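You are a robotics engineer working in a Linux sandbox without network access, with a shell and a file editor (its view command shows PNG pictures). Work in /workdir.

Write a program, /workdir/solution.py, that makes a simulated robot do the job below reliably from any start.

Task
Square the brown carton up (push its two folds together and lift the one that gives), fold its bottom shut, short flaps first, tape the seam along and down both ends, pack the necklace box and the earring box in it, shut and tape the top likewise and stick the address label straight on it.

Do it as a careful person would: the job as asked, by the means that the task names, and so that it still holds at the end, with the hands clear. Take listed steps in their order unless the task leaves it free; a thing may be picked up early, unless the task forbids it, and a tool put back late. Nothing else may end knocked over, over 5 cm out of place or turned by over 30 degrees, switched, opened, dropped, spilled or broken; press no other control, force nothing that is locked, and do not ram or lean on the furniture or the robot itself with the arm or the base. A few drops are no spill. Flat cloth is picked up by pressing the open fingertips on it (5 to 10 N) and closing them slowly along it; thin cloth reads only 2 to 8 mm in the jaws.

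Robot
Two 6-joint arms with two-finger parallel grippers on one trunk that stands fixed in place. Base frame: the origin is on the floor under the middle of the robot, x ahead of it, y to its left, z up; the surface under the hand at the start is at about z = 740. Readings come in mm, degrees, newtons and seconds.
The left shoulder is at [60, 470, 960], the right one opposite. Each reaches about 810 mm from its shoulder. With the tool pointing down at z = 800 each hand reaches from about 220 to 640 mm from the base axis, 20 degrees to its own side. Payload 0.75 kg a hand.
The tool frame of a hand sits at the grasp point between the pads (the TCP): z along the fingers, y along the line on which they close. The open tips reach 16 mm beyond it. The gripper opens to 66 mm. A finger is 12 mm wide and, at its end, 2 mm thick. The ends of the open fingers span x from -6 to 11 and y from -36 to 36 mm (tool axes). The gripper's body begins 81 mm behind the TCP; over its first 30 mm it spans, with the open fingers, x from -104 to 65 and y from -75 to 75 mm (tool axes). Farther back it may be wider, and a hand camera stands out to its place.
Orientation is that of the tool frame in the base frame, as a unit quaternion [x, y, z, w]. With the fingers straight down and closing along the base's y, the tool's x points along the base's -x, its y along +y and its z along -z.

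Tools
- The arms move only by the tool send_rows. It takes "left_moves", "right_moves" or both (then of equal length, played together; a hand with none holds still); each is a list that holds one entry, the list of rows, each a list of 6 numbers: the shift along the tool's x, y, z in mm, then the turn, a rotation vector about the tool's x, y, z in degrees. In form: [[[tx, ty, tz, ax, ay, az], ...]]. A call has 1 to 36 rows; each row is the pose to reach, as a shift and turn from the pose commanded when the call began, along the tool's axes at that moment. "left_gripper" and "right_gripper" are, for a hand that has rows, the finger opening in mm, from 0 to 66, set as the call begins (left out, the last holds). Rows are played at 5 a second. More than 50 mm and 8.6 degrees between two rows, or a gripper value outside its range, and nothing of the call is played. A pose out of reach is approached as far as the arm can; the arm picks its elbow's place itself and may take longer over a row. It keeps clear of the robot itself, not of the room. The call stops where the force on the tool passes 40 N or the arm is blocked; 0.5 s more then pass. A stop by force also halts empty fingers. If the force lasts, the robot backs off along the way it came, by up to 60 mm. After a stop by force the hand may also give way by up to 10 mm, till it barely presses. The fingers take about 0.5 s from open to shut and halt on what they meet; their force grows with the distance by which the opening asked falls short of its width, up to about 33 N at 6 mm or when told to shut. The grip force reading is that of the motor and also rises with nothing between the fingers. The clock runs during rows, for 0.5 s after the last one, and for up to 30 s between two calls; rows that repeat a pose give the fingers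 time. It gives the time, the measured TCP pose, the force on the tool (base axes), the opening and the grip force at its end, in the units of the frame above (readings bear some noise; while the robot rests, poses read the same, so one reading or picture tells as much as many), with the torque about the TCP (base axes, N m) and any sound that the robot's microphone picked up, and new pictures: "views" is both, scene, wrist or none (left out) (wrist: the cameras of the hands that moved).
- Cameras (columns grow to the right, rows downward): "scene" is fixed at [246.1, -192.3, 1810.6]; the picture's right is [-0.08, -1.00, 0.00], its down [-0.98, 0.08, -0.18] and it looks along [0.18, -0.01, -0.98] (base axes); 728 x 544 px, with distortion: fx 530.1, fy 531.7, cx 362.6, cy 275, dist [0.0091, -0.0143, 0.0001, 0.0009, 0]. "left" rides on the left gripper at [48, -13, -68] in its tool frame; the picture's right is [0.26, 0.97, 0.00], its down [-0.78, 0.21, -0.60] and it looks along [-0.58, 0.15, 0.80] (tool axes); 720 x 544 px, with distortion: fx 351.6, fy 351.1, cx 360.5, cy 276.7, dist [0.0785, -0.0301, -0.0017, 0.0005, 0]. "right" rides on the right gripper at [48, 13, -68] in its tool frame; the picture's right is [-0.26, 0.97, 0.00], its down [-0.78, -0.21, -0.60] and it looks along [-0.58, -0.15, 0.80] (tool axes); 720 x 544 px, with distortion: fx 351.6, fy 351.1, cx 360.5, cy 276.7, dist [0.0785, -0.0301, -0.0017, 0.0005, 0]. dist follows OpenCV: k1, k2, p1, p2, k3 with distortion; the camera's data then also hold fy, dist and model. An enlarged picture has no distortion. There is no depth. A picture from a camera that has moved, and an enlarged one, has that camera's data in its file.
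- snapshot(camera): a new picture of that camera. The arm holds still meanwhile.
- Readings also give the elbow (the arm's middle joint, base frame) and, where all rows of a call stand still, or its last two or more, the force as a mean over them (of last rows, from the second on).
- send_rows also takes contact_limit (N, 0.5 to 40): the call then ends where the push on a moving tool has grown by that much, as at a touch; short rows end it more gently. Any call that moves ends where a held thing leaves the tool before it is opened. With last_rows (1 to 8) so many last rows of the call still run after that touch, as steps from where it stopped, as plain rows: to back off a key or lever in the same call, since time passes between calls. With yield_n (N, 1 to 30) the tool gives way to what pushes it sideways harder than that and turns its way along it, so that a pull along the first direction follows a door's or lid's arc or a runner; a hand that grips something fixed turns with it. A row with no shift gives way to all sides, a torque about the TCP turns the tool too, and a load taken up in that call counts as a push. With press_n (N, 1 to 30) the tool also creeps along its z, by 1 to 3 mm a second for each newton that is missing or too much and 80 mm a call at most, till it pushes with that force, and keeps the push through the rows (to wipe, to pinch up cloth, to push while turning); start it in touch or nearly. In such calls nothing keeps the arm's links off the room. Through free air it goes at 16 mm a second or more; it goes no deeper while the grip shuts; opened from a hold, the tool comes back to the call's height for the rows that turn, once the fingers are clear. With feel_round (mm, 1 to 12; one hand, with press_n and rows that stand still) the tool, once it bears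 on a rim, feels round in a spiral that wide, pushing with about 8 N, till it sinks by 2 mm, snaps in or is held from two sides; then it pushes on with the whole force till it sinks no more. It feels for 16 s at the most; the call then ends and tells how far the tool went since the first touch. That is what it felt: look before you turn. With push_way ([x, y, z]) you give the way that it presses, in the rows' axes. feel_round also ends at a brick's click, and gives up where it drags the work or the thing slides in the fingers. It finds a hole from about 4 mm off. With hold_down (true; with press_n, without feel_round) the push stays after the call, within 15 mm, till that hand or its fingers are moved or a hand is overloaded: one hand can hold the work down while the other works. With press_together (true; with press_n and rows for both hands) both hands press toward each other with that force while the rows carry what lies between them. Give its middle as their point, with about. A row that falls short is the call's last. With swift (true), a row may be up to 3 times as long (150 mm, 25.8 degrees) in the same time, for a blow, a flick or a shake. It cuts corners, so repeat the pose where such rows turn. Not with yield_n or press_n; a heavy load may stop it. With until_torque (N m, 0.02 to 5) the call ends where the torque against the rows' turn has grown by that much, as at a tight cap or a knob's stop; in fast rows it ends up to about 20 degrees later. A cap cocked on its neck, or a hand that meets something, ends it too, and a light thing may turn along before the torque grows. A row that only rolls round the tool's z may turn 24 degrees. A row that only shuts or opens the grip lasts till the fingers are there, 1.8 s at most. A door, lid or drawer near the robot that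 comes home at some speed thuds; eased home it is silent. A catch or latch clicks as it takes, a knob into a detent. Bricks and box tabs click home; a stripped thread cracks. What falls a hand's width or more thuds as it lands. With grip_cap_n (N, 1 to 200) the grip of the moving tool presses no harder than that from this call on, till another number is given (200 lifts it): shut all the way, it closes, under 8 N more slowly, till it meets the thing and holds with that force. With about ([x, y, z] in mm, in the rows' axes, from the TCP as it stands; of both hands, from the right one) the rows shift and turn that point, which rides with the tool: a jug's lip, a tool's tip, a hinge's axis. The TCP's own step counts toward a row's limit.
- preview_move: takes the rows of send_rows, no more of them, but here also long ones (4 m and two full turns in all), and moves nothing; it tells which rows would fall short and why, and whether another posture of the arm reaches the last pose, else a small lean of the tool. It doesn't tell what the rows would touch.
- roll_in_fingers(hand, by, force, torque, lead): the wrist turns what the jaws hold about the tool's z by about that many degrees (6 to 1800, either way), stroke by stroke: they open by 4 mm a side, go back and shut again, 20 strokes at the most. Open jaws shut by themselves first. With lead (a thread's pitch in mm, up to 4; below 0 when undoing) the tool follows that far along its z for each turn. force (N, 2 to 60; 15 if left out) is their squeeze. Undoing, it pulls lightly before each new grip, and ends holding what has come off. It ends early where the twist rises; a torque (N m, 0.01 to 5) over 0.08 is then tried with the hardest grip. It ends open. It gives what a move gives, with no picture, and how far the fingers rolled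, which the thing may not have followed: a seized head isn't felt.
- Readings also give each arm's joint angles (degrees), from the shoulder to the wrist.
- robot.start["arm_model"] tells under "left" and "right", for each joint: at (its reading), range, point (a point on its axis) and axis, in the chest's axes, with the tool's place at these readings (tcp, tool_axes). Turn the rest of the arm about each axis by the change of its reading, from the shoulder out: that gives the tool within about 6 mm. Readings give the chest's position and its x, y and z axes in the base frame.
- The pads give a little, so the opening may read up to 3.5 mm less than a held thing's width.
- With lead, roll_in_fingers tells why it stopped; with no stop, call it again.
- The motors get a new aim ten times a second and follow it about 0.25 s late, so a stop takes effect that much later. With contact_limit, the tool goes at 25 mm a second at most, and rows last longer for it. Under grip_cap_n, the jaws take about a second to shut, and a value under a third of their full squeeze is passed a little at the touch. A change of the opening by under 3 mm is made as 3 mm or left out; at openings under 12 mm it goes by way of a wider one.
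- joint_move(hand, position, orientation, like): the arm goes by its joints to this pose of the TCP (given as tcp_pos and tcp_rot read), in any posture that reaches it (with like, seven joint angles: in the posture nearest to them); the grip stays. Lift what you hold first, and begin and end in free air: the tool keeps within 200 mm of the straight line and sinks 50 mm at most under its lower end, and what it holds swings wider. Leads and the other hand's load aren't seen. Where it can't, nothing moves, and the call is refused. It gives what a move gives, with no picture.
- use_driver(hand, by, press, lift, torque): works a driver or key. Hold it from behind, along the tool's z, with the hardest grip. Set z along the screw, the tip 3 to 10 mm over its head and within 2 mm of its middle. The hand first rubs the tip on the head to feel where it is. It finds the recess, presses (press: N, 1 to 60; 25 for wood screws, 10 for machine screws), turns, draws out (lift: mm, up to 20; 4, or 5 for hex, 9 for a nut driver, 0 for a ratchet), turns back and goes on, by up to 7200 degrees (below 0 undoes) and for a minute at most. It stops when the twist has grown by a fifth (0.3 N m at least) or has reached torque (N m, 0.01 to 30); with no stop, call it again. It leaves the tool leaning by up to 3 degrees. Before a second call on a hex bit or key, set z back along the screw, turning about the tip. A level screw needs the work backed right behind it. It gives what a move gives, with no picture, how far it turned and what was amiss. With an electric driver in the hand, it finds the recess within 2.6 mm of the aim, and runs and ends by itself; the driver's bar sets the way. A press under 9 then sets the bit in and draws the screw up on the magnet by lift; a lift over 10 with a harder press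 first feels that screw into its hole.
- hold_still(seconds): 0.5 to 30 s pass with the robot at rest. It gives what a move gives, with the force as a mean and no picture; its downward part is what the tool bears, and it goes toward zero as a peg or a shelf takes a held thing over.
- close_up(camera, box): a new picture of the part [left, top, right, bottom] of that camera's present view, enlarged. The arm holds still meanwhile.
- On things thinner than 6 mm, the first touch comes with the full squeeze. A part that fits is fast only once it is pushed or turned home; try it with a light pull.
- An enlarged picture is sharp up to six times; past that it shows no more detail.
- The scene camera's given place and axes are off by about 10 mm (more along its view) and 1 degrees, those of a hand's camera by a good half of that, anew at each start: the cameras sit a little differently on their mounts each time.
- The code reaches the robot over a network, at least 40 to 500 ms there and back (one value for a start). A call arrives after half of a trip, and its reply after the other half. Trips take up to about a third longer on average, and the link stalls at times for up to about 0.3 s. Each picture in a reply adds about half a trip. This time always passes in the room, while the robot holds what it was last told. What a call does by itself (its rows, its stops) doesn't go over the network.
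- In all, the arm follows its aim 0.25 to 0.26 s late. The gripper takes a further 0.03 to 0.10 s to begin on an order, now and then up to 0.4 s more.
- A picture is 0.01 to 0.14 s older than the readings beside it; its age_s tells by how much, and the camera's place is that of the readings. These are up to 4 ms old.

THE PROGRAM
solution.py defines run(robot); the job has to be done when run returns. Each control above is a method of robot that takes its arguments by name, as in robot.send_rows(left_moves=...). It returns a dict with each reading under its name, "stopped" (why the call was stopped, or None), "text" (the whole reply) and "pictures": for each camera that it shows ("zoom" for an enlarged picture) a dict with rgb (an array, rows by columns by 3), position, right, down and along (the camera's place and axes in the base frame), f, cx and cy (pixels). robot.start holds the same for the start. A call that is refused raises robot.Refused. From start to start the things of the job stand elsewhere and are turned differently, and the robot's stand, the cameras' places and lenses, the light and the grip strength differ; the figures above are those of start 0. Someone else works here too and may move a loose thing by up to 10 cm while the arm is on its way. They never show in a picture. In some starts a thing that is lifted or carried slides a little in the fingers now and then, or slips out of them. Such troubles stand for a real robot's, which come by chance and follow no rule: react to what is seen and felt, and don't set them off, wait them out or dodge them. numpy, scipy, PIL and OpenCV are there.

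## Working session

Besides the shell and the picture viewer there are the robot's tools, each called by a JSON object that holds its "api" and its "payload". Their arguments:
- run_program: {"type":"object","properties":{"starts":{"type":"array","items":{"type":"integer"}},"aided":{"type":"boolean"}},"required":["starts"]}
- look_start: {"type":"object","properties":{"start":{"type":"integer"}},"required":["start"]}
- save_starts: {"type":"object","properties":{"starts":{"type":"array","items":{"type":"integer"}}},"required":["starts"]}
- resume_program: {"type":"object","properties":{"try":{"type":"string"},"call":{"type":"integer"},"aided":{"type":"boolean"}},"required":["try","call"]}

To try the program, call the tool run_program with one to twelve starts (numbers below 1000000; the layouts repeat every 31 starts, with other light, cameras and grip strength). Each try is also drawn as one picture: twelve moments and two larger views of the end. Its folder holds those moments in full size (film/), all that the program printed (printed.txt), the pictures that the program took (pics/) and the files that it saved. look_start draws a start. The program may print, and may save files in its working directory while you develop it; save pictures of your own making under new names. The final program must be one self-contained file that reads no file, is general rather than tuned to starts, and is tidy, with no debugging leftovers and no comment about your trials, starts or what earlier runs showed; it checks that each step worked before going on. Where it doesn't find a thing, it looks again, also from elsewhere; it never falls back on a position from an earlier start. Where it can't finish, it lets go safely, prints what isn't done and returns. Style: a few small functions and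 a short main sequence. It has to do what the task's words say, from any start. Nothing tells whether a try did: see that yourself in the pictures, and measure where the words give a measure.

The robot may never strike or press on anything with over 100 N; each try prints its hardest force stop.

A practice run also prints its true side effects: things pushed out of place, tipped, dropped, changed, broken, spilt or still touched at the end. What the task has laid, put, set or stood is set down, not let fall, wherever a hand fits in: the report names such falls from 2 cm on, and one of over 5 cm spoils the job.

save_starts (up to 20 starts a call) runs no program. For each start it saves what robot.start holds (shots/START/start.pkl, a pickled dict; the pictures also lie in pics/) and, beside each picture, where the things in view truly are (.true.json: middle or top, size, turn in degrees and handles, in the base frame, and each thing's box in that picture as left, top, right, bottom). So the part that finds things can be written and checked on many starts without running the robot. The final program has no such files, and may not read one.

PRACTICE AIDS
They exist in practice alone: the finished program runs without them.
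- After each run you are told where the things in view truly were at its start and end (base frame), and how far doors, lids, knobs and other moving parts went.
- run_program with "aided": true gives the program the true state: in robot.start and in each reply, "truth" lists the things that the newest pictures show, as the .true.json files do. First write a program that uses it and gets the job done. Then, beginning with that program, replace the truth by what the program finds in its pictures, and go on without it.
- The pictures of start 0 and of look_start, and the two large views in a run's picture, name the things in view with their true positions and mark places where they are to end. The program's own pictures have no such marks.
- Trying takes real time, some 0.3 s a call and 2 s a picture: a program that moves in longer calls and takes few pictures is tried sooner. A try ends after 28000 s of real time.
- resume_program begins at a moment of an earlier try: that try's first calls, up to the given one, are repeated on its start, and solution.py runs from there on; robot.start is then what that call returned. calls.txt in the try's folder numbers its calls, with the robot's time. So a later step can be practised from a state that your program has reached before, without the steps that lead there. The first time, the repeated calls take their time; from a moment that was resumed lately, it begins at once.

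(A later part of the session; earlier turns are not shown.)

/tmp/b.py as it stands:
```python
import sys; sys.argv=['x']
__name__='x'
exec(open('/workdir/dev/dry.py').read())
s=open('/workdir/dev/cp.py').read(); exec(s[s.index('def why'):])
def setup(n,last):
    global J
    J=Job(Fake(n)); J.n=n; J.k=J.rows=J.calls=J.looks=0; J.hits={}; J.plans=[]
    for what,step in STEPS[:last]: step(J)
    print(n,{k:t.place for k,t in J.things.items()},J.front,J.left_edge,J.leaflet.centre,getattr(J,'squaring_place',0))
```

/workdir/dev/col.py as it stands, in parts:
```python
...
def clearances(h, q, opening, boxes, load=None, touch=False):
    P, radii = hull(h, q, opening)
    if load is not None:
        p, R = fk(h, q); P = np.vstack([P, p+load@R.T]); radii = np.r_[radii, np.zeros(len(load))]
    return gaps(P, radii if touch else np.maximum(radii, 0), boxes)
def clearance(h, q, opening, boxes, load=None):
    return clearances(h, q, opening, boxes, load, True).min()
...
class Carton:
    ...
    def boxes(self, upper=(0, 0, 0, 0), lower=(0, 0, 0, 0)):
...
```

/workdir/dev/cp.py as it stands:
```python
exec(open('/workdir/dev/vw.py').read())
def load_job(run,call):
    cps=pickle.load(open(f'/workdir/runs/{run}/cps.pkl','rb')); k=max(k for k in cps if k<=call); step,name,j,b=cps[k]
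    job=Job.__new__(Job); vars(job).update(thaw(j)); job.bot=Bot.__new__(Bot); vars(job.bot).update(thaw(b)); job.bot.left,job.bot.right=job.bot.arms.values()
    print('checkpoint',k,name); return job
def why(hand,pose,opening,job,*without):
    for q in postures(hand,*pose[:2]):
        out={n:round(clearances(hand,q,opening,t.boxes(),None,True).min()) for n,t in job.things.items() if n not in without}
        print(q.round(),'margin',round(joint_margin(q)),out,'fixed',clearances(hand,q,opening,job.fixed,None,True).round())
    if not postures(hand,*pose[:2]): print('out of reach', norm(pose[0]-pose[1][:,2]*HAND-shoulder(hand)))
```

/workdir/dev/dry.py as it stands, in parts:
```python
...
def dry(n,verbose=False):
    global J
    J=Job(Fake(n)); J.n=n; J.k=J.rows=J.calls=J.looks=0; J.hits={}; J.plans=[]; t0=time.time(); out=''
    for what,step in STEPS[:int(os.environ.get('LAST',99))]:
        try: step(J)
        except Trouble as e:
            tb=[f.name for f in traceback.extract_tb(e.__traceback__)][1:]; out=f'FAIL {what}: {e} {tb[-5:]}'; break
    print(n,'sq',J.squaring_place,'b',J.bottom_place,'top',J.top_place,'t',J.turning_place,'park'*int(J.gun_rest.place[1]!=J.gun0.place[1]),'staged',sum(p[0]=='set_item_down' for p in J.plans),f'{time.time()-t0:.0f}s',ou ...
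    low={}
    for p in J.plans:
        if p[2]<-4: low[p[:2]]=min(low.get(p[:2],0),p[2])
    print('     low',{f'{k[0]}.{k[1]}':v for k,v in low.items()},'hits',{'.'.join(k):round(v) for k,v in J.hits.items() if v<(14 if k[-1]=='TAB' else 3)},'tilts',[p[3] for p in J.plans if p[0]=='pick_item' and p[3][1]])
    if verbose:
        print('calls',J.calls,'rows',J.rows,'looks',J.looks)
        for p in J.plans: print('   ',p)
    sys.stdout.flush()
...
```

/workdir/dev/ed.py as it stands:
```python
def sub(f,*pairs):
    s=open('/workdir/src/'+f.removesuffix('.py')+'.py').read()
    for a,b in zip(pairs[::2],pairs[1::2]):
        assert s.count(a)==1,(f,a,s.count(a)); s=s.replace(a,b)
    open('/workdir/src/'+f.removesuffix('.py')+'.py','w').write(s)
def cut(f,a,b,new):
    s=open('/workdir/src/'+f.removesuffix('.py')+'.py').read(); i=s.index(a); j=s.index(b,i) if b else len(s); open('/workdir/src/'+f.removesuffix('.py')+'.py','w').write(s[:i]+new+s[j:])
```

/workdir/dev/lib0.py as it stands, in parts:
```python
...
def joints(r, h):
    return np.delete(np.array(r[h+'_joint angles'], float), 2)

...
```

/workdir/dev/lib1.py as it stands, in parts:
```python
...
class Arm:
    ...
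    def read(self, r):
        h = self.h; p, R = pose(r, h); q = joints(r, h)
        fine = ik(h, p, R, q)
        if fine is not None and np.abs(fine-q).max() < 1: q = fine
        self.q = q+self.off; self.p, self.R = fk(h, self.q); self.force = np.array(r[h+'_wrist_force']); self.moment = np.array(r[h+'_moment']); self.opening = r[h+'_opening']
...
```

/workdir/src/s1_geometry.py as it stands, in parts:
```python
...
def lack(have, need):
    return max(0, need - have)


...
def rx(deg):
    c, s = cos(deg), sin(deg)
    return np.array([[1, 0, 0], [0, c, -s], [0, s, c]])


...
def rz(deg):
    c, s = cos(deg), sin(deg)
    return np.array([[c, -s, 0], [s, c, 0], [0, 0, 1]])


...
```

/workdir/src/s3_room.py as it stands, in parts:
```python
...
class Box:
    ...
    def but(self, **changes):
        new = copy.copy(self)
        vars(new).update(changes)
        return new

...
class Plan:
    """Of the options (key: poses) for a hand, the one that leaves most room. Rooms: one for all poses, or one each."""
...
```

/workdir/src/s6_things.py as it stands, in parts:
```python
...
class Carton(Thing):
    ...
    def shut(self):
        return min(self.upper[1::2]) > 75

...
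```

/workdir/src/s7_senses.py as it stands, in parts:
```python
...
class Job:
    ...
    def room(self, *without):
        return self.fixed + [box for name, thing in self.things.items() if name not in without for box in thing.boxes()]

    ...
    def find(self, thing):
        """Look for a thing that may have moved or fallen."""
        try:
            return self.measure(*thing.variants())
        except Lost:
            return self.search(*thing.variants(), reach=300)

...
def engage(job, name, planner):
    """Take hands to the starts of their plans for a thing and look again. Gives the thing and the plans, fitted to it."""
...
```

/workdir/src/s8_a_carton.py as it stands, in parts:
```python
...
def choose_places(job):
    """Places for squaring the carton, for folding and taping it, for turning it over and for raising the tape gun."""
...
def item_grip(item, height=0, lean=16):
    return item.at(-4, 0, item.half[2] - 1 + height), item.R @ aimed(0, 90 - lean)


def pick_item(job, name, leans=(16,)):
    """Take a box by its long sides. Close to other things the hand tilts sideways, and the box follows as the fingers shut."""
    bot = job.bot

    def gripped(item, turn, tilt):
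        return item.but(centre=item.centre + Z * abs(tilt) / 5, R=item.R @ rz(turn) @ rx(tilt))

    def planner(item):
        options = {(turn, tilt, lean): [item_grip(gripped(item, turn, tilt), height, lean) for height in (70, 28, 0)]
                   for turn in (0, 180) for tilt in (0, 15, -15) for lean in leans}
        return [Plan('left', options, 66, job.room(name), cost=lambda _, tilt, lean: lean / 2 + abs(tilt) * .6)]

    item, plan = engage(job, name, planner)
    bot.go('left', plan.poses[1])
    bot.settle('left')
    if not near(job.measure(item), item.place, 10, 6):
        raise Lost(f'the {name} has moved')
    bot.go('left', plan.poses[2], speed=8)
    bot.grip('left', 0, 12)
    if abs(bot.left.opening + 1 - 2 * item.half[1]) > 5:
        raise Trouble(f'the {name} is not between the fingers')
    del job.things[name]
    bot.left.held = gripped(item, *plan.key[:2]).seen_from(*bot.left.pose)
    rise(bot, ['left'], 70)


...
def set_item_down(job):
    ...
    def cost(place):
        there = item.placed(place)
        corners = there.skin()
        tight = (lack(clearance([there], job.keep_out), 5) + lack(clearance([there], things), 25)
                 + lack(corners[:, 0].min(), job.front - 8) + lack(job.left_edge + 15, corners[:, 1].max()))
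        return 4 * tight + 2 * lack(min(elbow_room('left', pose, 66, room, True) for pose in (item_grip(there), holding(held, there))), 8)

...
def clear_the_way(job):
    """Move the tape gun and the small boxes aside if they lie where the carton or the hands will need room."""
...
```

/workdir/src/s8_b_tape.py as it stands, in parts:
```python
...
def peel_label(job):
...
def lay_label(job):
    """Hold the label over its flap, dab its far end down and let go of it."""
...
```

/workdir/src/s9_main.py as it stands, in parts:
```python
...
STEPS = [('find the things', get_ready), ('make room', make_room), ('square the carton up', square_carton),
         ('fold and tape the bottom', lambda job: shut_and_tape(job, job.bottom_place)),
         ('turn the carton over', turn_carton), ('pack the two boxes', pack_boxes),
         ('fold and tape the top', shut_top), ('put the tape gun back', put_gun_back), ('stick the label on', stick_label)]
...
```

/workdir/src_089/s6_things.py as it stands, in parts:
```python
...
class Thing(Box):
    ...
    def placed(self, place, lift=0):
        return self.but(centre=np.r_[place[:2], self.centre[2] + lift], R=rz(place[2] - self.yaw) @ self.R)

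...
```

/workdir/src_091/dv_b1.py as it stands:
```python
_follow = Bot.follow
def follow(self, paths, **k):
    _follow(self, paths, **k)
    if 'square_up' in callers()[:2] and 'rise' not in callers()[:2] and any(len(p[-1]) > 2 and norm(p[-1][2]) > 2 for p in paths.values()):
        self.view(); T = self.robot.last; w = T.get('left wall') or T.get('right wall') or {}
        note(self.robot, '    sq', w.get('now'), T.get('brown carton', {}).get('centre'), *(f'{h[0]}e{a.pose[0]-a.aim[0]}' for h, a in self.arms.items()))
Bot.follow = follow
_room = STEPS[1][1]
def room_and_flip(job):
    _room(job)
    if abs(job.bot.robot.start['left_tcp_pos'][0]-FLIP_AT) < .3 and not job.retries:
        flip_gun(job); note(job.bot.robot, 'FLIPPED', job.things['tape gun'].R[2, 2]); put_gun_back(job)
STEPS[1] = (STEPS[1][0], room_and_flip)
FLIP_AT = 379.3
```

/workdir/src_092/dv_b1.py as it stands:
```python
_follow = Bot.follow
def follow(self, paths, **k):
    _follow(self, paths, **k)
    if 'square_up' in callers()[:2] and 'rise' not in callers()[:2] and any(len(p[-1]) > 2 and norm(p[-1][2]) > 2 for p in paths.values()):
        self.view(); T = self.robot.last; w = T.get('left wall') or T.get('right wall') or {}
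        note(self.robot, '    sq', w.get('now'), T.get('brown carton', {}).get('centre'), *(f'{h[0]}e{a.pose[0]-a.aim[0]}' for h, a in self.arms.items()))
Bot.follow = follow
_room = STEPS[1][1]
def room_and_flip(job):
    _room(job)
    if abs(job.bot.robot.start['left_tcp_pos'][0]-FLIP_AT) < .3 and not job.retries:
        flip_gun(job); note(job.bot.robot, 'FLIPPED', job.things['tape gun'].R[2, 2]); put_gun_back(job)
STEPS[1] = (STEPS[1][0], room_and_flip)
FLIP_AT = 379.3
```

```bash
cd /workdir; python3 - <<'E'
exec(open('dev/ed.py').read())
cut('s8_a_carton','    """Take a box by its long sides.','    item, plan = engage(job, name, planner)','''    """Take a box by its long sides. Close to the label the hand tilts away, and the box follows as the fingers shut."""
    bot = job.bot

    def gripped(item, turn, tilt):
        return item.but(centre=item.centre + Z * abs(tilt) / 5, R=item.R @ rz(turn) @ rx(tilt))

    def best(item, *tilts):
        options = {(turn, tilt, lean): [item_grip(gripped(item, turn, tilt), height, lean) for height in (70, 28, 0)]
                   for turn in (0, 180) for tilt in tilts for lean in leans}
        return Plan('left', options, 66, job.room(name), cost=lambda _, tilt, lean: (lean + abs(tilt)) / 2)

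    def planner(item):
        with suppress(NoWay):
            upright = best(item, 0)
            if clearances('left', upright.joints[-1], 66, job.things['label feeder'].boxes()).min() > 2:
                return [upright]
        return [best(item, 0, 15, -15)]

''')
E
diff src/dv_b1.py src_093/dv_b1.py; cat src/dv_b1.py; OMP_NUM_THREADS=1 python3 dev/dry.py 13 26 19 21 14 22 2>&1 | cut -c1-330
```

```text
13c13
<             f = norm(r.get(h + '_wrist_force', 0))
---
>             f = norm(r[h + '_wrist_force'])
_lift = lift_fold
def lift_fold(bot, left, right, angles, *a):
    _lift(bot, left, right, angles, *a)
    if angles[-1] in (15, 31):
        bot.view(); T = bot.robot.last; w = T.get('left wall') or T.get('right wall') or {}
        note(bot.robot, '    sq', angles[-1], a, w.get('now'), T.get('brown carton', {}).get('centre'), 'give %.1f' % (norm(bot.left.pose[0] - bot.right.pose[0]) - norm(bot.left.aim[0] - bot.right.aim[0])),
             'felt %.1f %.1f' % (bot.left.felt, bot.right.felt), *(f'{h[0]}e{a.pose[0]-a.aim[0]}' for h, a in bot.arms.items()))
_call = Bot.call
def call(self, control, **k):
    r = _call(self, control, **k)
    if control == 'send_rows':
        for h in SIDE:
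            f = norm(r.get(h + '_wrist_force', 0))
            if f > 29: note(self.robot, '    force', h, round(f), 'J3', round(self.arms[h].q[2]), [c for c in callers() if c not in ('play', 'follow', 'go', 'roll', 'call')][:2])
    return r
Bot.call = call
13 sq [ 450. -200.  -90.] b [395. -85. -50.] top [395. -40. -50.] t [410. -90. -86.]  staged 2 16s 
     low {'best.l': -16} hits {'travel.l.TAB': 7, 'pick_item.l.TAB': 13, 'rise.l.TAB': 7, 'set_item_down.l.label ': -1, 'set_item_down.l.TAB': 8, 'peel_label.l.label ': -4, 'lay_label.l.carton': -2} tilts []
26 sq [ 465. -280.  -90.] b [395. -85. -50.] top [395. -40. -50.] t [410. -90. -86.]  staged 2 16s 
     low {'best.l': -14} hits {'peel_label.l.label ': -1, 'peel_label.l.fixed': 0, 'lay_label.l.carton': 0} tilts []
19 sq [ 465. -190.  -90.] b [395. -85. -50.] top [395. -40. -50.] t [410. -90. -86.]  staged 2 14s 
     low {'best.l': -6} hits {'rise.l.TAB': 12, 'peel_label.l.label ': -1, 'lay_label.l.carton': -1} tilts []
21 sq [ 405. -360.  -90.] b [ 385. -125.  -50.] top [365. -70. -50.] t [ 410. -210.  -86.]  staged 1 20s 
     low {'drag_flat.l': -20, 'move_by_flap.r': -6, 'clasp.l': -7} hits {'rise.l.TAB': 12, 'roll_on_wall.r.mate': 3, 'clasp.l.label ': 0, 'clasp.l.TAB': 9, 'peel_label.l.label ': -4, 'peel_label.l.carton': -2, 'lay_label.l.carton': 0} tilts []
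14 sq [ 465. -180.  -90.] b [395. -85. -50.] top [395. -40. -50.] t [410. -90. -86.]  staged 1 13s 
     low {} hits {'peel_label.l.label ': -1, 'lay_label.l.carton': 0} tilts []
22 sq [ 465. -190.  -90.] b [395. -85. -50.] top [395. -40. -50.] t [410. -90. -86.]  staged 1 13s 
     low {} hits {'peel_label.l.label ': 0, 'lay_label.l.carton': -1} tilts []
```

```bash
cd /workdir; nproc; sed -i "s/if p\[0\]=='pick_item' and p\[3\]\[1\]/if p[0]=='best' and p[3][1]/" dev/dry.py; cat > /tmp/c.py <<'E'
exec(open('/tmp/b.py').read())
setup(13,1); choose_places(J)
_set=set_item_down
def set_item_down(job):
    print('after pick',{k:round(v) for k,v in J.hits.items() if k[-1]=='TAB' and v<20}); J.hits={}
    _set(job); print('after set',{k:round(v) for k,v in J.hits.items() if k[-1]=='TAB' and v<20},{k:t.place for k,t in J.things.items() if 'box' in k}); J.hits={}
clear_the_way(J); print(J.plans)
for step in STEPS[2:6]:
    J.hits={}; J.plans=[]; step[1](J); print(step[0],{k:round(v) for k,v in J.hits.items() if k[-1]=='TAB' and v<20},[p for p in J.plans if p[0]=='best'])
E
OMP_NUM_THREADS=1 python3 /tmp/c.py
```

```text
2
13 {'label feeder': array([573., 146.,   2.]), 'tape gun': array([ 553., -541.,   -7.]), 'necklace box': array([ 468.,   36., -128.]), 'earring box': array([361., 168., 145.]), 'carton': array([ 431., -233.,  -87.])} 295 250 [ 859. -108.  873.] 0
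after pick {}
after set {} {'necklace box': array([ 468.,   36., -128.]), 'earring box': array([395., 210.,   0.])}
after pick {('pick_item', 'l', 'TAB'): 16, ('rise', 'l', 'TAB'): 19}
after set {('travel', 'l', 'TAB'): 7, ('set_item_down', 'l', 'TAB'): 8, ('rise', 'l', 'TAB'): 14} {'earring box': array([395., 210.,   0.]), 'necklace box': array([495., 195., -90.])}
[('best', 'l', 20, (180, 0, 16)), ('set_item_down', 'l', 20, ()), ('best', 'l', -16, (0, 0, 16)), ('set_item_down', 'l', 2, ())]
square the carton up {} []
fold and tape the bottom {} []
turn the carton over {} []
pack the two boxes {('rise', 'l', 'TAB'): 7, ('pick_item', 'l', 'TAB'): 13} [('best', 'l', -7, (0, 0, 16)), ('best', 'l', -7, (0, 0, 16)), ('best', 'l', 12, (180, 0, 16))]
```

```bash
cd /workdir; python3 - <<'E'
exec(open('dev/ed.py').read())
sub('s8_a_carton',"lack(clearance([there], things), 25)","lack(clearance([there, item.placed(place, 60)], things), 25)")
E
OMP_NUM_THREADS=1 python3 /tmp/c.py | cut -c1-260; OMP_NUM_THREADS=1 timeout 560 python3 dev/dry.py > /tmp/dry.txt 2>&1; python3 - <<'E'
import re
t=open('/tmp/dry.txt').read().split('\n')
for a,b in zip(t[::2],t[1::2]):
    b=re.sub(r"'(peel_label.l.label |lay_label.l.carton)': -?\d+,? ?",'',b).replace('low {} ','').replace('hits {} ','').replace('tilts []','').strip()
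    if b or 'FAIL' in a: print(a.split()[0],a[a.find('FAIL'):] if 'FAIL' in a else '',b)
print(len(t)//2)
E
```

```text
13 {'label feeder': array([573., 146.,   2.]), 'tape gun': array([ 553., -541.,   -7.]), 'necklace box': array([ 468.,   36., -128.]), 'earring box': array([361., 168., 145.]), 'carton': array([ 431., -233.,  -87.])} 295 250 [ 859. -108.  873.] 0
after pick {}
after set {} {'necklace box': array([ 468.,   36., -128.]), 'earring box': array([395., 210.,   0.])}
after pick {('pick_item', 'l', 'TAB'): 16, ('rise', 'l', 'TAB'): 19}
after set {} {'earring box': array([395., 210.,   0.]), 'necklace box': array([315., 195., -90.])}
[('best', 'l', 20, (180, 0, 16)), ('set_item_down', 'l', 20, ()), ('best', 'l', -16, (0, 0, 16)), ('set_item_down', 'l', 15, ())]
square the carton up {} []
fold and tape the bottom {} []
turn the carton over {} []
pack the two boxes {} [('best', 'l', 4, (180, 0, 16)), ('best', 'l', 12, (180, 0, 16))]
1  hits {'sweep': 3, }
0  low {'drag_flat.l': -22, 'peel_label.l': -7} hits {'peel_label.l.carton': -2, }
5  hits {'rise.l.TAB': 11, }
9  low {'drag_flat.l': -22}
13  low {'best.l': -16}
19  low {'best.l': -6} hits {'rise.l.TAB': 12, }
21  low {'drag_flat.l': -20, 'move_by_flap.r': -6, 'clasp.l': -7} hits {'rise.l.TAB': 12, 'roll_on_wall.r.mate': 3, 'clasp.l.label ': 0, 'clasp.l.TAB': 9, 'peel_label.l.carton': -2, }
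26  low {'best.l': -14} hits {'peel_label.l.fixed': 1, } tilts [(0, -15, 16)]
31
```

```bash
cd /workdir; rm -rf src_094; cp -r src src_094; RECOVER=4 EXTRA=b1 ./mkr; python3 -c "import ast;ast.parse(open('solution.py').read())"; wc -l solution.py
```

```text
2607 solution.py
```

{"api": "run_program", "payload": {"starts": [6,10,14,17,18,19,20,24,28,29,26,12], "aided": true}}

```text
start 6: the program ran to its end; ended at 1287 s after 665 calls; force stops 0; side effects: none; picture: runs/094_start6/film.png
truly, at the start (base frame, mm): brown carton middle [396.0, -50.0, 742.0], turned -96.0 degrees; necklace box middle [390.0, 144.0, 755.0], turned -115.0 degrees; brown carton inside top [352.0, -45.0, 818.0], turned -96.0 degrees; earring box middle [321.0, 291.0, 757.0], turned 157.0 degrees; address label middle [574.0, 155.0, 815.0], turned -82.0 degrees; brown carton left bottom flap middle [315.0, -11.0, 748.0], turned to 0.0 degrees (shut 90.0, open 0.0); brown carton front bottom flap middle [308.0, -41.0, 742.0], turned to 0.0 degrees (shut 90.0, open 0.0); brown carton back bottom flap middle [292.0, -190.0, 751.0], turned to 0.0 degrees (shut 90.0, open 0.0); brown carton left wall middle [399.0, -20.0, 748.0], turned to 2.0 degrees (shut 90.0, open 0.0); brown carton back wall middle [381.0, -199.0, 751.0], turned to 178.0 degrees (shut 90.0, open 0.0); brown carton left top flap middle [484.0, -28.0, 748.0], turned to 0.0 degrees (shut 90.0, open 0.0); brown carton front top flap middle [484.0, -59.0, 742.0], turned to 0.0 degrees (shut 90.0, open 0.0); brown carton back top flap middle [469.0, -208.0, 751.0], turned to 0.0 degrees (shut 90.0, open 0.0); label feeder middle [612.0, 161.0, 777.0], turned -82.0 degrees; duster middle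 [386.0, 452.0, 760.0], its own corners [[372.0, 471.0, 741.0], [335.0, 380.0, 746.0], [440.0, 390.0, 741.0], [442.0, 562.0, 741.0]], 18% lying open
truly, at the end (base frame, mm): brown carton middle [452.0, 9.0, 792.0], turned -51.0 degrees; address label middle [423.0, -17.0, 845.0], turned -138.0 degrees
truly, parts that move: brown carton left bottom flap turns from 90 (shut) to 0 (open) degrees: 0 at the start, 0 to 160.6 on the way, 89.7 at the end; brown carton front bottom flap turns from 90 (shut) to 0 (open) degrees: 0 at the start, -2.2 to 90.5 on the way, 90 at the end; brown carton back bottom flap turns from 90 (shut) to 0 (open) degrees: 0 at the start, -4.2 to 90.5 on the way, 90 at the end; brown carton left wall turns from 90 (shut) to 0 (open) degrees: 2 at the start, 2 to 135 on the way, 87.7 at the end; brown carton back wall turns from 90 (shut) to 0 (open) degrees: 178 at the start, 45 to 178 on the way, 92.3 at the end; brown carton left top flap turns from 90 (shut) to 0 (open) degrees: 0 at the start, 0 to 143.7 on the way, 90.2 at the end; brown carton front top flap turns from 90 (shut) to 0 (open) degrees: 0 at the start, -38.1 to 90.4 on the way, 90.3 at the end; brown carton back top flap turns from 90 (shut) to 0 (open) degrees: 0 at the start, -37 to 90.5 on the way, 90.3 at the end
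  STOP 399s call 221 stopped in row 1 (right hand): the held thing left the tool; the commanded pose is now the
  STOP 928s call 484 stopped in row 2 (right hand): the held thing left the tool; the commanded pose is now the
ALL STEPS RAN
calls 665 robot s 1285 real s 1646 cpu 119 MB 398

start 10: the program ran to its end; ended at 1366 s after 640 calls; force stops 0; side effects: none; picture: runs/094_start10/film.png
truly, at the start (base frame, mm): brown carton middle [427.0, -13.0, 742.0], turned -81.0 degrees; necklace box middle [441.0, 190.0, 755.0], turned -86.0 degrees; brown carton inside top [383.0, -20.0, 818.0], turned -81.0 degrees; earring box middle [377.0, 291.0, 757.0], turned 92.0 degrees; address label middle [616.0, 221.0, 815.0], turned -117.0 degrees; brown carton left bottom flap middle [339.0, 4.0, 748.0], turned to 0.0 degrees (shut 90.0, open 0.0); brown carton front bottom flap middle [340.0, -27.0, 742.0], turned to 0.0 degrees (shut 90.0, open 0.0); brown carton back bottom flap middle [362.0, -175.0, 751.0], turned to 0.0 degrees (shut 90.0, open 0.0); brown carton left wall middle [423.0, 17.0, 748.0], turned to 2.0 degrees (shut 90.0, open 0.0); duster middle [435.0, 502.0, 760.0], its own corners [[422.0, 521.0, 741.0], [384.0, 430.0, 746.0], [490.0, 441.0, 741.0], [491.0, 612.0, 741.0]], 18% lying open; brown carton back wall middle [450.0, -161.0, 751.0], turned to 178.0 degrees (shut 90.0, open 0.0); brown carton left top flap middle [507.0, 29.0, 748.0], turned to 0.0 degrees (shut 90.0, open 0.0); brown carton front top flap middle [515.0, 0.0, 742.0], turned to 0.0 degrees (shut 90.0, open 0.0); label feeder middle [650.0, 204.0, 777.0], turned -117.0 degrees; brown carton back top flap middle [538.0, -148.0, 751.0], turned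 to 0.0 degrees (shut 90.0, open 0.0)
truly, at the end (base frame, mm): brown carton middle [473.0, 9.0, 792.0], turned -51.0 degrees; address label middle [441.0, -14.0, 845.0], turned -141.0 degrees
truly, parts that move: brown carton left bottom flap turns from 90 (shut) to 0 (open) degrees: 0 at the start, 0 to 159.5 on the way, 89.7 at the end; brown carton front bottom flap turns from 90 (shut) to 0 (open) degrees: 0 at the start, -2.4 to 90.5 on the way, 90 at the end; brown carton back bottom flap turns from 90 (shut) to 0 (open) degrees: 0 at the start, -3.9 to 90.6 on the way, 90 at the end; brown carton left wall turns from 90 (shut) to 0 (open) degrees: 2 at the start, 2 to 135 on the way, 87.7 at the end; brown carton back wall turns from 90 (shut) to 0 (open) degrees: 178 at the start, 45 to 178 on the way, 92.3 at the end; brown carton left top flap turns from 90 (shut) to 0 (open) degrees: 0 at the start, -0.2 to 162.5 on the way, 98.9 at the end; brown carton front top flap turns from 90 (shut) to 0 (open) degrees: 0 at the start, -37.9 to 90.5 on the way, 90.5 at the end; brown carton back top flap turns from 90 (shut) to 0 (open) degrees: 0 at the start, -38.9 to 90.4 on the way, 90.2 at the end
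  STOP 350s call 173 stopped in row 2 (right hand): the held thing left the tool; the commanded pose is now the
  STOP 997s call 466 stopped in row 2 (right hand): the held thing left the tool; the commanded pose is now the
ALL STEPS RAN
calls 640 robot s 1362 real s 1717 cpu 116 MB 386

start 14: the program ran to its end; ended at 1420 s after 726 calls; force stops 0; side effects: none; picture: runs/094_start14/film.png
truly, at the start (base frame, mm): brown carton middle [458.0, -38.0, 742.0], turned -120.0 degrees; necklace box middle [335.0, 193.0, 755.0], turned 54.0 degrees; brown carton inside top [419.0, -16.0, 818.0], turned -120.0 degrees; earring box middle [455.0, 223.0, 757.0], turned -102.0 degrees; address label middle [552.0, 175.0, 815.0], turned -69.0 degrees; brown carton back bottom flap middle [306.0, -124.0, 751.0], turned to 0.0 degrees (shut 90.0, open 0.0); brown carton back wall middle [383.0, -168.0, 751.0], turned to 178.0 degrees (shut 90.0, open 0.0); brown carton front bottom flap middle [380.0, 6.0, 742.0], turned to 0.0 degrees (shut 90.0, open 0.0); brown carton back top flap middle [460.0, -212.0, 751.0], turned to 0.0 degrees (shut 90.0, open 0.0); brown carton left bottom flap middle [399.0, 30.0, 748.0], turned to 0.0 degrees (shut 90.0, open 0.0); brown carton left wall middle [473.0, -12.0, 748.0], turned to 2.0 degrees (shut 90.0, open 0.0); brown carton front top flap middle [535.0, -82.0, 742.0], turned to 0.0 degrees (shut 90.0, open 0.0); brown carton left top flap middle [546.0, -54.0, 748.0], turned to 0.0 degrees (shut 90.0, open 0.0); label feeder middle [588.0, 189.0, 777.0], turned -69.0 degrees; duster middle [386.0, 452.0, 760.0], its own corners [[372.0, 471.0, 741.0], [335.0, 380.0, 746.0], [440.0, 390.0, 741.0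], [442.0, 562.0, 741.0]], 18% lying open
truly, at the end (base frame, mm): brown carton middle [456.0, 22.0, 792.0], turned -47.0 degrees; address label middle [428.0, -1.0, 845.0], turned -136.0 degrees
truly, parts that move: brown carton back bottom flap turns from 90 (shut) to 0 (open) degrees: 0 at the start, -3.7 to 90.5 on the way, 90 at the end; brown carton back wall turns from 90 (shut) to 0 (open) degrees: 178 at the start, 45 to 178 on the way, 92.3 at the end; brown carton front bottom flap turns from 90 (shut) to 0 (open) degrees: 0 at the start, -2.2 to 90.6 on the way, 90 at the end; brown carton back top flap turns from 90 (shut) to 0 (open) degrees: 0 at the start, -38.8 to 90.3 on the way, 90.2 at the end; brown carton left bottom flap turns from 90 (shut) to 0 (open) degrees: 0 at the start, 0 to 163.6 on the way, 89.7 at the end; brown carton left wall turns from 90 (shut) to 0 (open) degrees: 2 at the start, 2 to 135 on the way, 87.7 at the end; brown carton front top flap turns from 90 (shut) to 0 (open) degrees: 0 at the start, -41.9 to 90.3 on the way, 90.3 at the end; brown carton left top flap turns from 90 (shut) to 0 (open) degrees: 0 at the start, 0 to 144 on the way, 90 at the end
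  STOP 422s call 220 stopped in row 1 (right hand): the held thing left the tool; the commanded pose is now the
  call 413 ['pack_boxes', 'pack_item', 'pick_item']
Trying again: the necklace box has moved.
ALL STEPS RAN
calls 726 robot s 1418 real s 1862 cpu 130 MB 400

start 17: the program ran to its end; ended at 361 s after 213 calls; force stops 0; side effects: none; picture: runs/094_start17/film.png
truly, at the start (base frame, mm): brown carton middle [387.0, -117.0, 742.0], turned -78.0 degrees; necklace box middle [365.0, 91.0, 755.0], turned -97.0 degrees; brown carton inside top [343.0, -126.0, 818.0], turned -78.0 degrees; earring box middle [361.0, 182.0, 757.0], turned 154.0 degrees; address label middle [528.0, 178.0, 815.0], turned -67.0 degrees; brown carton left bottom flap middle [297.0, -105.0, 748.0], turned to 0.0 degrees (shut 90.0, open 0.0); brown carton left wall middle [380.0, -87.0, 748.0], turned to 2.0 degrees (shut 90.0, open 0.0); brown carton front bottom flap middle [300.0, -135.0, 742.0], turned to 0.0 degrees (shut 90.0, open 0.0); brown carton left top flap middle [463.0, -69.0, 748.0], turned to 0.0 degrees (shut 90.0, open 0.0); brown carton front top flap middle [474.0, -98.0, 742.0], turned to 0.0 degrees (shut 90.0, open 0.0); brown carton back bottom flap middle [331.0, -282.0, 751.0], turned to 0.0 degrees (shut 90.0, open 0.0); brown carton back wall middle [418.0, -263.0, 751.0], turned to 178.0 degrees (shut 90.0, open 0.0); brown carton back top flap middle [505.0, -245.0, 751.0], turned to 0.0 degrees (shut 90.0, open 0.0); label feeder middle [563.0, 192.0, 777.0], turned -67.0 degrees; duster middle [386.0, 452.0, 760.0], its own corners [[372.0, 471.0, 741.0], [335.0, 380.0, 746.0], [440.0, 390.0, 741.0], [442.0,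 562.0, 741.0]], 18% lying open; red tape gun middle [483.0, -457.0, 769.0], turned 9.0 degrees
truly, at the end (base frame, mm): brown carton middle [387.0, -117.0, 742.0], turned -78.0 degrees; necklace box middle [305.0, 249.0, 755.0], turned 134.0 degrees; brown carton inside top [343.0, -126.0, 818.0], turned -78.0 degrees; earring box middle [361.0, 182.0, 757.0], turned 154.0 degrees; address label middle [528.0, 178.0, 815.0], turned -67.0 degrees; brown carton left wall middle [380.0, -87.0, 748.0], turned to 2.0 degrees (shut 90.0, open 0.0); brown carton left bottom flap middle [297.0, -105.0, 748.0], turned to 0.0 degrees (shut 90.0, open 0.0); brown carton back wall middle [418.0, -263.0, 751.0], turned to 178.0 degrees (shut 90.0, open 0.0); brown carton front bottom flap middle [300.0, -135.0, 742.0], turned to 0.0 degrees (shut 90.0, open 0.0); brown carton back bottom flap middle [331.0, -282.0, 751.0], turned to 0.0 degrees (shut 90.0, open 0.0); brown carton left top flap middle [463.0, -69.0, 748.0], turned to 0.0 degrees (shut 90.0, open 0.0); brown carton back top flap middle [505.0, -245.0, 751.0], turned to 0.0 degrees (shut 90.0, open 0.0); brown carton front top flap middle [474.0, -98.0, 742.0], turned to 0.0 degrees (shut 90.0, open 0.0); red tape gun middle [488.0, -615.0, 769.0], turned 2.0 degrees; label feeder middle [563.0, 192.0, 777.0], turned -67.0 degrees; carton leaflet middle [812.0, -199.0, 873.0], turned -88.0 degrees
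truly, parts that move: brown carton left bottom flap turns from 90 (shut) to 0 (open) degrees: 0 at the start, 0 to 0 on the way, 0 at the end; brown carton left wall turns from 90 (shut) to 0 (open) degrees: 2 at the start, 2 to 2 on the way, 2 at the end; brown carton front bottom flap turns from 90 (shut) to 0 (open) degrees: 0 at the start, 0 to 0 on the way, 0 at the end; brown carton left top flap turns from 90 (shut) to 0 (open) degrees: 0 at the start, 0 to 0 on the way, 0 at the end; brown carton front top flap turns from 90 (shut) to 0 (open) degrees: 0 at the start, 0 to 0 on the way, 0 at the end; brown carton back bottom flap turns from 90 (shut) to 0 (open) degrees: 0 at the start, 0 to 0 on the way, 0 at the end; brown carton back wall turns from 90 (shut) to 0 (open) degrees: 178 at the start, 178 to 178 on the way, 178 at the end; brown carton back top flap turns from 90 (shut) to 0 (open) degrees: 0 at the start, 0 to 0 on the way, 0 at the end
  call 110 ['drag_flat', 'engage', '_logged_measure', 'measure']
Trying again: the carton is not seen.
  call 135 ['drag_flat', 'engage', '_logged_measure', 'measure']
Trying again: the carton is not seen.
  call 160 ['drag_flat', 'engage', '_logged_measure', 'measure']
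Trying again: the carton is not seen.
  call 185 ['drag_flat', 'engage', '_logged_measure', 'measure']
Trying again: the carton is not seen.
  call 210 ['drag_flat', 'engage', '_logged_measure', 'measure']
FAILED 2 square the carton up Lost('the carton is not seen')
calls 213 robot s 358 real s 481 cpu 69 MB 401

start 18: the program ran to its end; ended at 1528 s after 662 calls; force stops 0; side effects: none; picture: runs/094_start18/film.png
truly, at the start (base frame, mm): brown carton middle [428.0, -113.0, 742.0], turned -77.0 degrees; necklace box middle [367.0, 114.0, 755.0], turned -56.0 degrees; brown carton inside top [385.0, -124.0, 818.0], turned -77.0 degrees; earring box middle [441.0, 235.0, 757.0], turned 74.0 degrees; address label middle [552.0, 115.0, 815.0], turned -76.0 degrees; brown carton left bottom flap middle [339.0, -104.0, 748.0], turned to 0.0 degrees (shut 90.0, open 0.0); brown carton front bottom flap middle [342.0, -134.0, 742.0], turned to 0.0 degrees (shut 90.0, open 0.0); brown carton left wall middle [421.0, -84.0, 748.0], turned to 2.0 degrees (shut 90.0, open 0.0); brown carton back bottom flap middle [377.0, -280.0, 751.0], turned to 0.0 degrees (shut 90.0, open 0.0); brown carton back wall middle [463.0, -259.0, 751.0], turned to 178.0 degrees (shut 90.0, open 0.0); brown carton left top flap middle [504.0, -64.0, 748.0], turned to 0.0 degrees (shut 90.0, open 0.0); brown carton front top flap middle [515.0, -93.0, 742.0], turned to 0.0 degrees (shut 90.0, open 0.0); label feeder middle [589.0, 125.0, 777.0], turned -76.0 degrees; brown carton back top flap middle [550.0, -238.0, 751.0], turned to 0.0 degrees (shut 90.0, open 0.0); duster middle [385.0, 452.0, 760.0], its own corners [[372.0, 471.0, 741.0], [334.0, 380.0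, 746.0], [440.0, 391.0, 741.0], [441.0, 562.0, 741.0]], 18% lying open
truly, at the end (base frame, mm): brown carton middle [468.0, 23.0, 792.0], turned -50.0 degrees; address label middle [443.0, -4.0, 846.0], turned -139.0 degrees
truly, parts that move: brown carton left bottom flap turns from 90 (shut) to 0 (open) degrees: 0 at the start, 0 to 155.6 on the way, 89.7 at the end; brown carton front bottom flap turns from 90 (shut) to 0 (open) degrees: 0 at the start, -2.2 to 90.5 on the way, 90 at the end; brown carton left wall turns from 90 (shut) to 0 (open) degrees: 2 at the start, 2 to 135 on the way, 87.7 at the end; brown carton back bottom flap turns from 90 (shut) to 0 (open) degrees: 0 at the start, -3.5 to 90.5 on the way, 90 at the end; brown carton back wall turns from 90 (shut) to 0 (open) degrees: 178 at the start, 45 to 178 on the way, 92.3 at the end; brown carton left top flap turns from 90 (shut) to 0 (open) degrees: 0 at the start, 0 to 156.3 on the way, 90 at the end; brown carton front top flap turns from 90 (shut) to 0 (open) degrees: 0 at the start, -36.5 to 90.3 on the way, 90.3 at the end; brown carton back top flap turns from 90 (shut) to 0 (open) degrees: 0 at the start, -38.9 to 90.3 on the way, 90.2 at the end
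  STOP 1132s call 491 stopped in row 2 (right hand): the held thing left the tool; the commanded pose is now the
ALL STEPS RAN
calls 662 robot s 1524 real s 1872 cpu 121 MB 397

start 19: the program ran to its end; ended at 599 s after 401 calls; force stops 0; side effects: none; picture: runs/094_start19/film.png
truly, at the start (base frame, mm): brown carton middle [422.0, -102.0, 742.0], turned -84.0 degrees; necklace box middle [368.0, 105.0, 755.0], turned -17.0 degrees; brown carton inside top [378.0, -107.0, 818.0], turned -84.0 degrees; earring box middle [487.0, 103.0, 757.0], turned -18.0 degrees; address label middle [574.0, 158.0, 815.0], turned -79.0 degrees; brown carton left bottom flap middle [335.0, -81.0, 748.0], turned to 0.0 degrees (shut 90.0, open 0.0); brown carton front bottom flap middle [334.0, -112.0, 742.0], turned to 0.0 degrees (shut 90.0, open 0.0); brown carton back bottom flap middle [350.0, -261.0, 751.0], turned to 0.0 degrees (shut 90.0, open 0.0); brown carton left wall middle [419.0, -72.0, 748.0], turned to 2.0 degrees (shut 90.0, open 0.0); brown carton back wall middle [438.0, -251.0, 751.0], turned to 178.0 degrees (shut 90.0, open 0.0); brown carton left top flap middle [503.0, -63.0, 748.0], turned to 0.0 degrees (shut 90.0, open 0.0); brown carton front top flap middle [511.0, -93.0, 742.0], turned to 0.0 degrees (shut 90.0, open 0.0); brown carton back top flap middle [526.0, -242.0, 751.0], turned to 0.0 degrees (shut 90.0, open 0.0); label feeder middle [611.0, 165.0, 777.0], turned -79.0 degrees; red tape gun middle [484.0, -421.0, 769.0], turned -1.0 degrees; duster middle [436.0, 452.0, 760.0], its own corners [[422.0, 471.0, 741.0], [385.0, 380.0, 746.0], [490.0, 390.0, 741.0], [492.0, 562.0, 741.0]], 18% lying open
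truly, at the end (base frame, mm): brown carton middle [426.0, -128.0, 866.0], turned 0.0 degrees; necklace box middle [367.0, 105.0, 755.0], turned -17.0 degrees; brown carton inside top [426.0, -52.0, 911.0], turned 0.0 degrees; earring box middle [415.0, 248.0, 757.0], turned -138.0 degrees; address label middle [574.0, 158.0, 815.0], turned -79.0 degrees; brown carton front bottom flap middle [426.0, -127.0, 955.0], turned to 1.5 degrees (shut 90.0, open 0.0); brown carton left bottom flap middle [354.0, -60.0, 951.0], turned to 1.8 degrees (shut 90.0, open 0.0)
truly, parts that move: brown carton left bottom flap turns from 90 (shut) to 0 (open) degrees: 0 at the start, 0 to 1.8 on the way, 1.8 at the end; brown carton front bottom flap turns from 90 (shut) to 0 (open) degrees: 0 at the start, -2.2 to 1.5 on the way, 1.5 at the end; brown carton back bottom flap turns from 90 (shut) to 0 (open) degrees: 0 at the start, -3.8 to 0.3 on the way, -1.3 at the end; brown carton left wall turns from 90 (shut) to 0 (open) degrees: 2 at the start, 2 to 135 on the way, 63.1 at the end; brown carton back wall turns from 90 (shut) to 0 (open) degrees: 178 at the start, 45 to 178 on the way, 116.9 at the end; brown carton left top flap turns from 90 (shut) to 0 (open) degrees: 0 at the start, 0 to 0 on the way, 0 at the end; brown carton front top flap turns from 90 (shut) to 0 (open) degrees: 0 at the start, -0.2 to 1.8 on the way, -0.2 at the end; brown carton back top flap turns from 90 (shut) to 0 (open) degrees: 0 at the start, 0 to 0.6 on the way, 0.6 at the end
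  call 100 ['make_room', 'clear_the_way', 'pick_item']
Trying again: the earring box has moved.
  call 151 ['make_room', 'clear_the_way', 'pick_item']
Trying again: the necklace box has moved.
  call 178 ['make_room', 'clear_the_way', 'pick_item']
Trying again: the necklace box has moved.
  call 325 ['fold_short_flaps', 'leave', '_logged_measure', 'measure']
Trying again: the carton is not seen.
  call 352 ['engage', 'planner', '_logged_plan', '__init__']
Trying again: the right hand has no room to work.
  call 370 ['engage', 'planner', '_logged_plan', '__init__']
Trying again: the right hand has no room to work.
  call 384 ['engage', 'planner', '_logged_plan', '__init__']
Trying again: the right hand has no room to work.
  call 398 ['engage', 'planner', '_logged_plan', '__init__']
FAILED 3 fold and tape the bottom NoWay('the right hand has no room to work')
calls 401 robot s 592 real s 827 cpu 135 MB 661

start 20: the program ran to its end; ended at 1417 s after 711 calls; force stops 0; side effects: none; picture: runs/094_start20/film.png
truly, at the start (base frame, mm): brown carton middle [513.0, -197.0, 742.0], turned -113.0 degrees; necklace box middle [476.0, 27.0, 755.0], turned 25.0 degrees; brown carton inside top [472.0, -180.0, 818.0], turned -113.0 degrees; earring box middle [358.0, 181.0, 757.0], turned -101.0 degrees; address label middle [612.0, 126.0, 815.0], turned -77.0 degrees; brown carton back bottom flap middle [373.0, -301.0, 751.0], turned to 0.0 degrees (shut 90.0, open 0.0); brown carton front bottom flap middle [431.0, -162.0, 742.0], turned to 0.0 degrees (shut 90.0, open 0.0); brown carton left bottom flap middle [446.0, -136.0, 748.0], turned to 0.0 degrees (shut 90.0, open 0.0); brown carton back wall middle [455.0, -335.0, 751.0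], turned to 178.0 degrees (shut 90.0, open 0.0); brown carton left wall middle [525.0, -169.0, 748.0], turned to 2.0 degrees (shut 90.0, open 0.0); brown carton back top flap middle [537.0, -369.0, 751.0], turned to 0.0 degrees (shut 90.0, open 0.0); brown carton left top flap middle [603.0, -202.0, 748.0], turned to 0.0 degrees (shut 90.0, open 0.0); brown carton front top flap middle [595.0, -231.0, 742.0], turned to 0.0 degrees (shut 90.0, open 0.0); label feeder middle [649.0, 135.0, 777.0], turned -77.0 degrees; duster middle [436.0, 402.0, 760.0], its own corners [[422.0, 421.0, 741.0], [385.0, 330.0, 746.0], [490.0, 340.0, 741.0], [492.0, 512.0, 741.0]], 18% lying open
truly, at the end (base frame, mm): brown carton middle [447.0, 3.0, 792.0], turned -51.0 degrees; address label middle [414.0, -19.0, 845.0], turned -140.0 degrees
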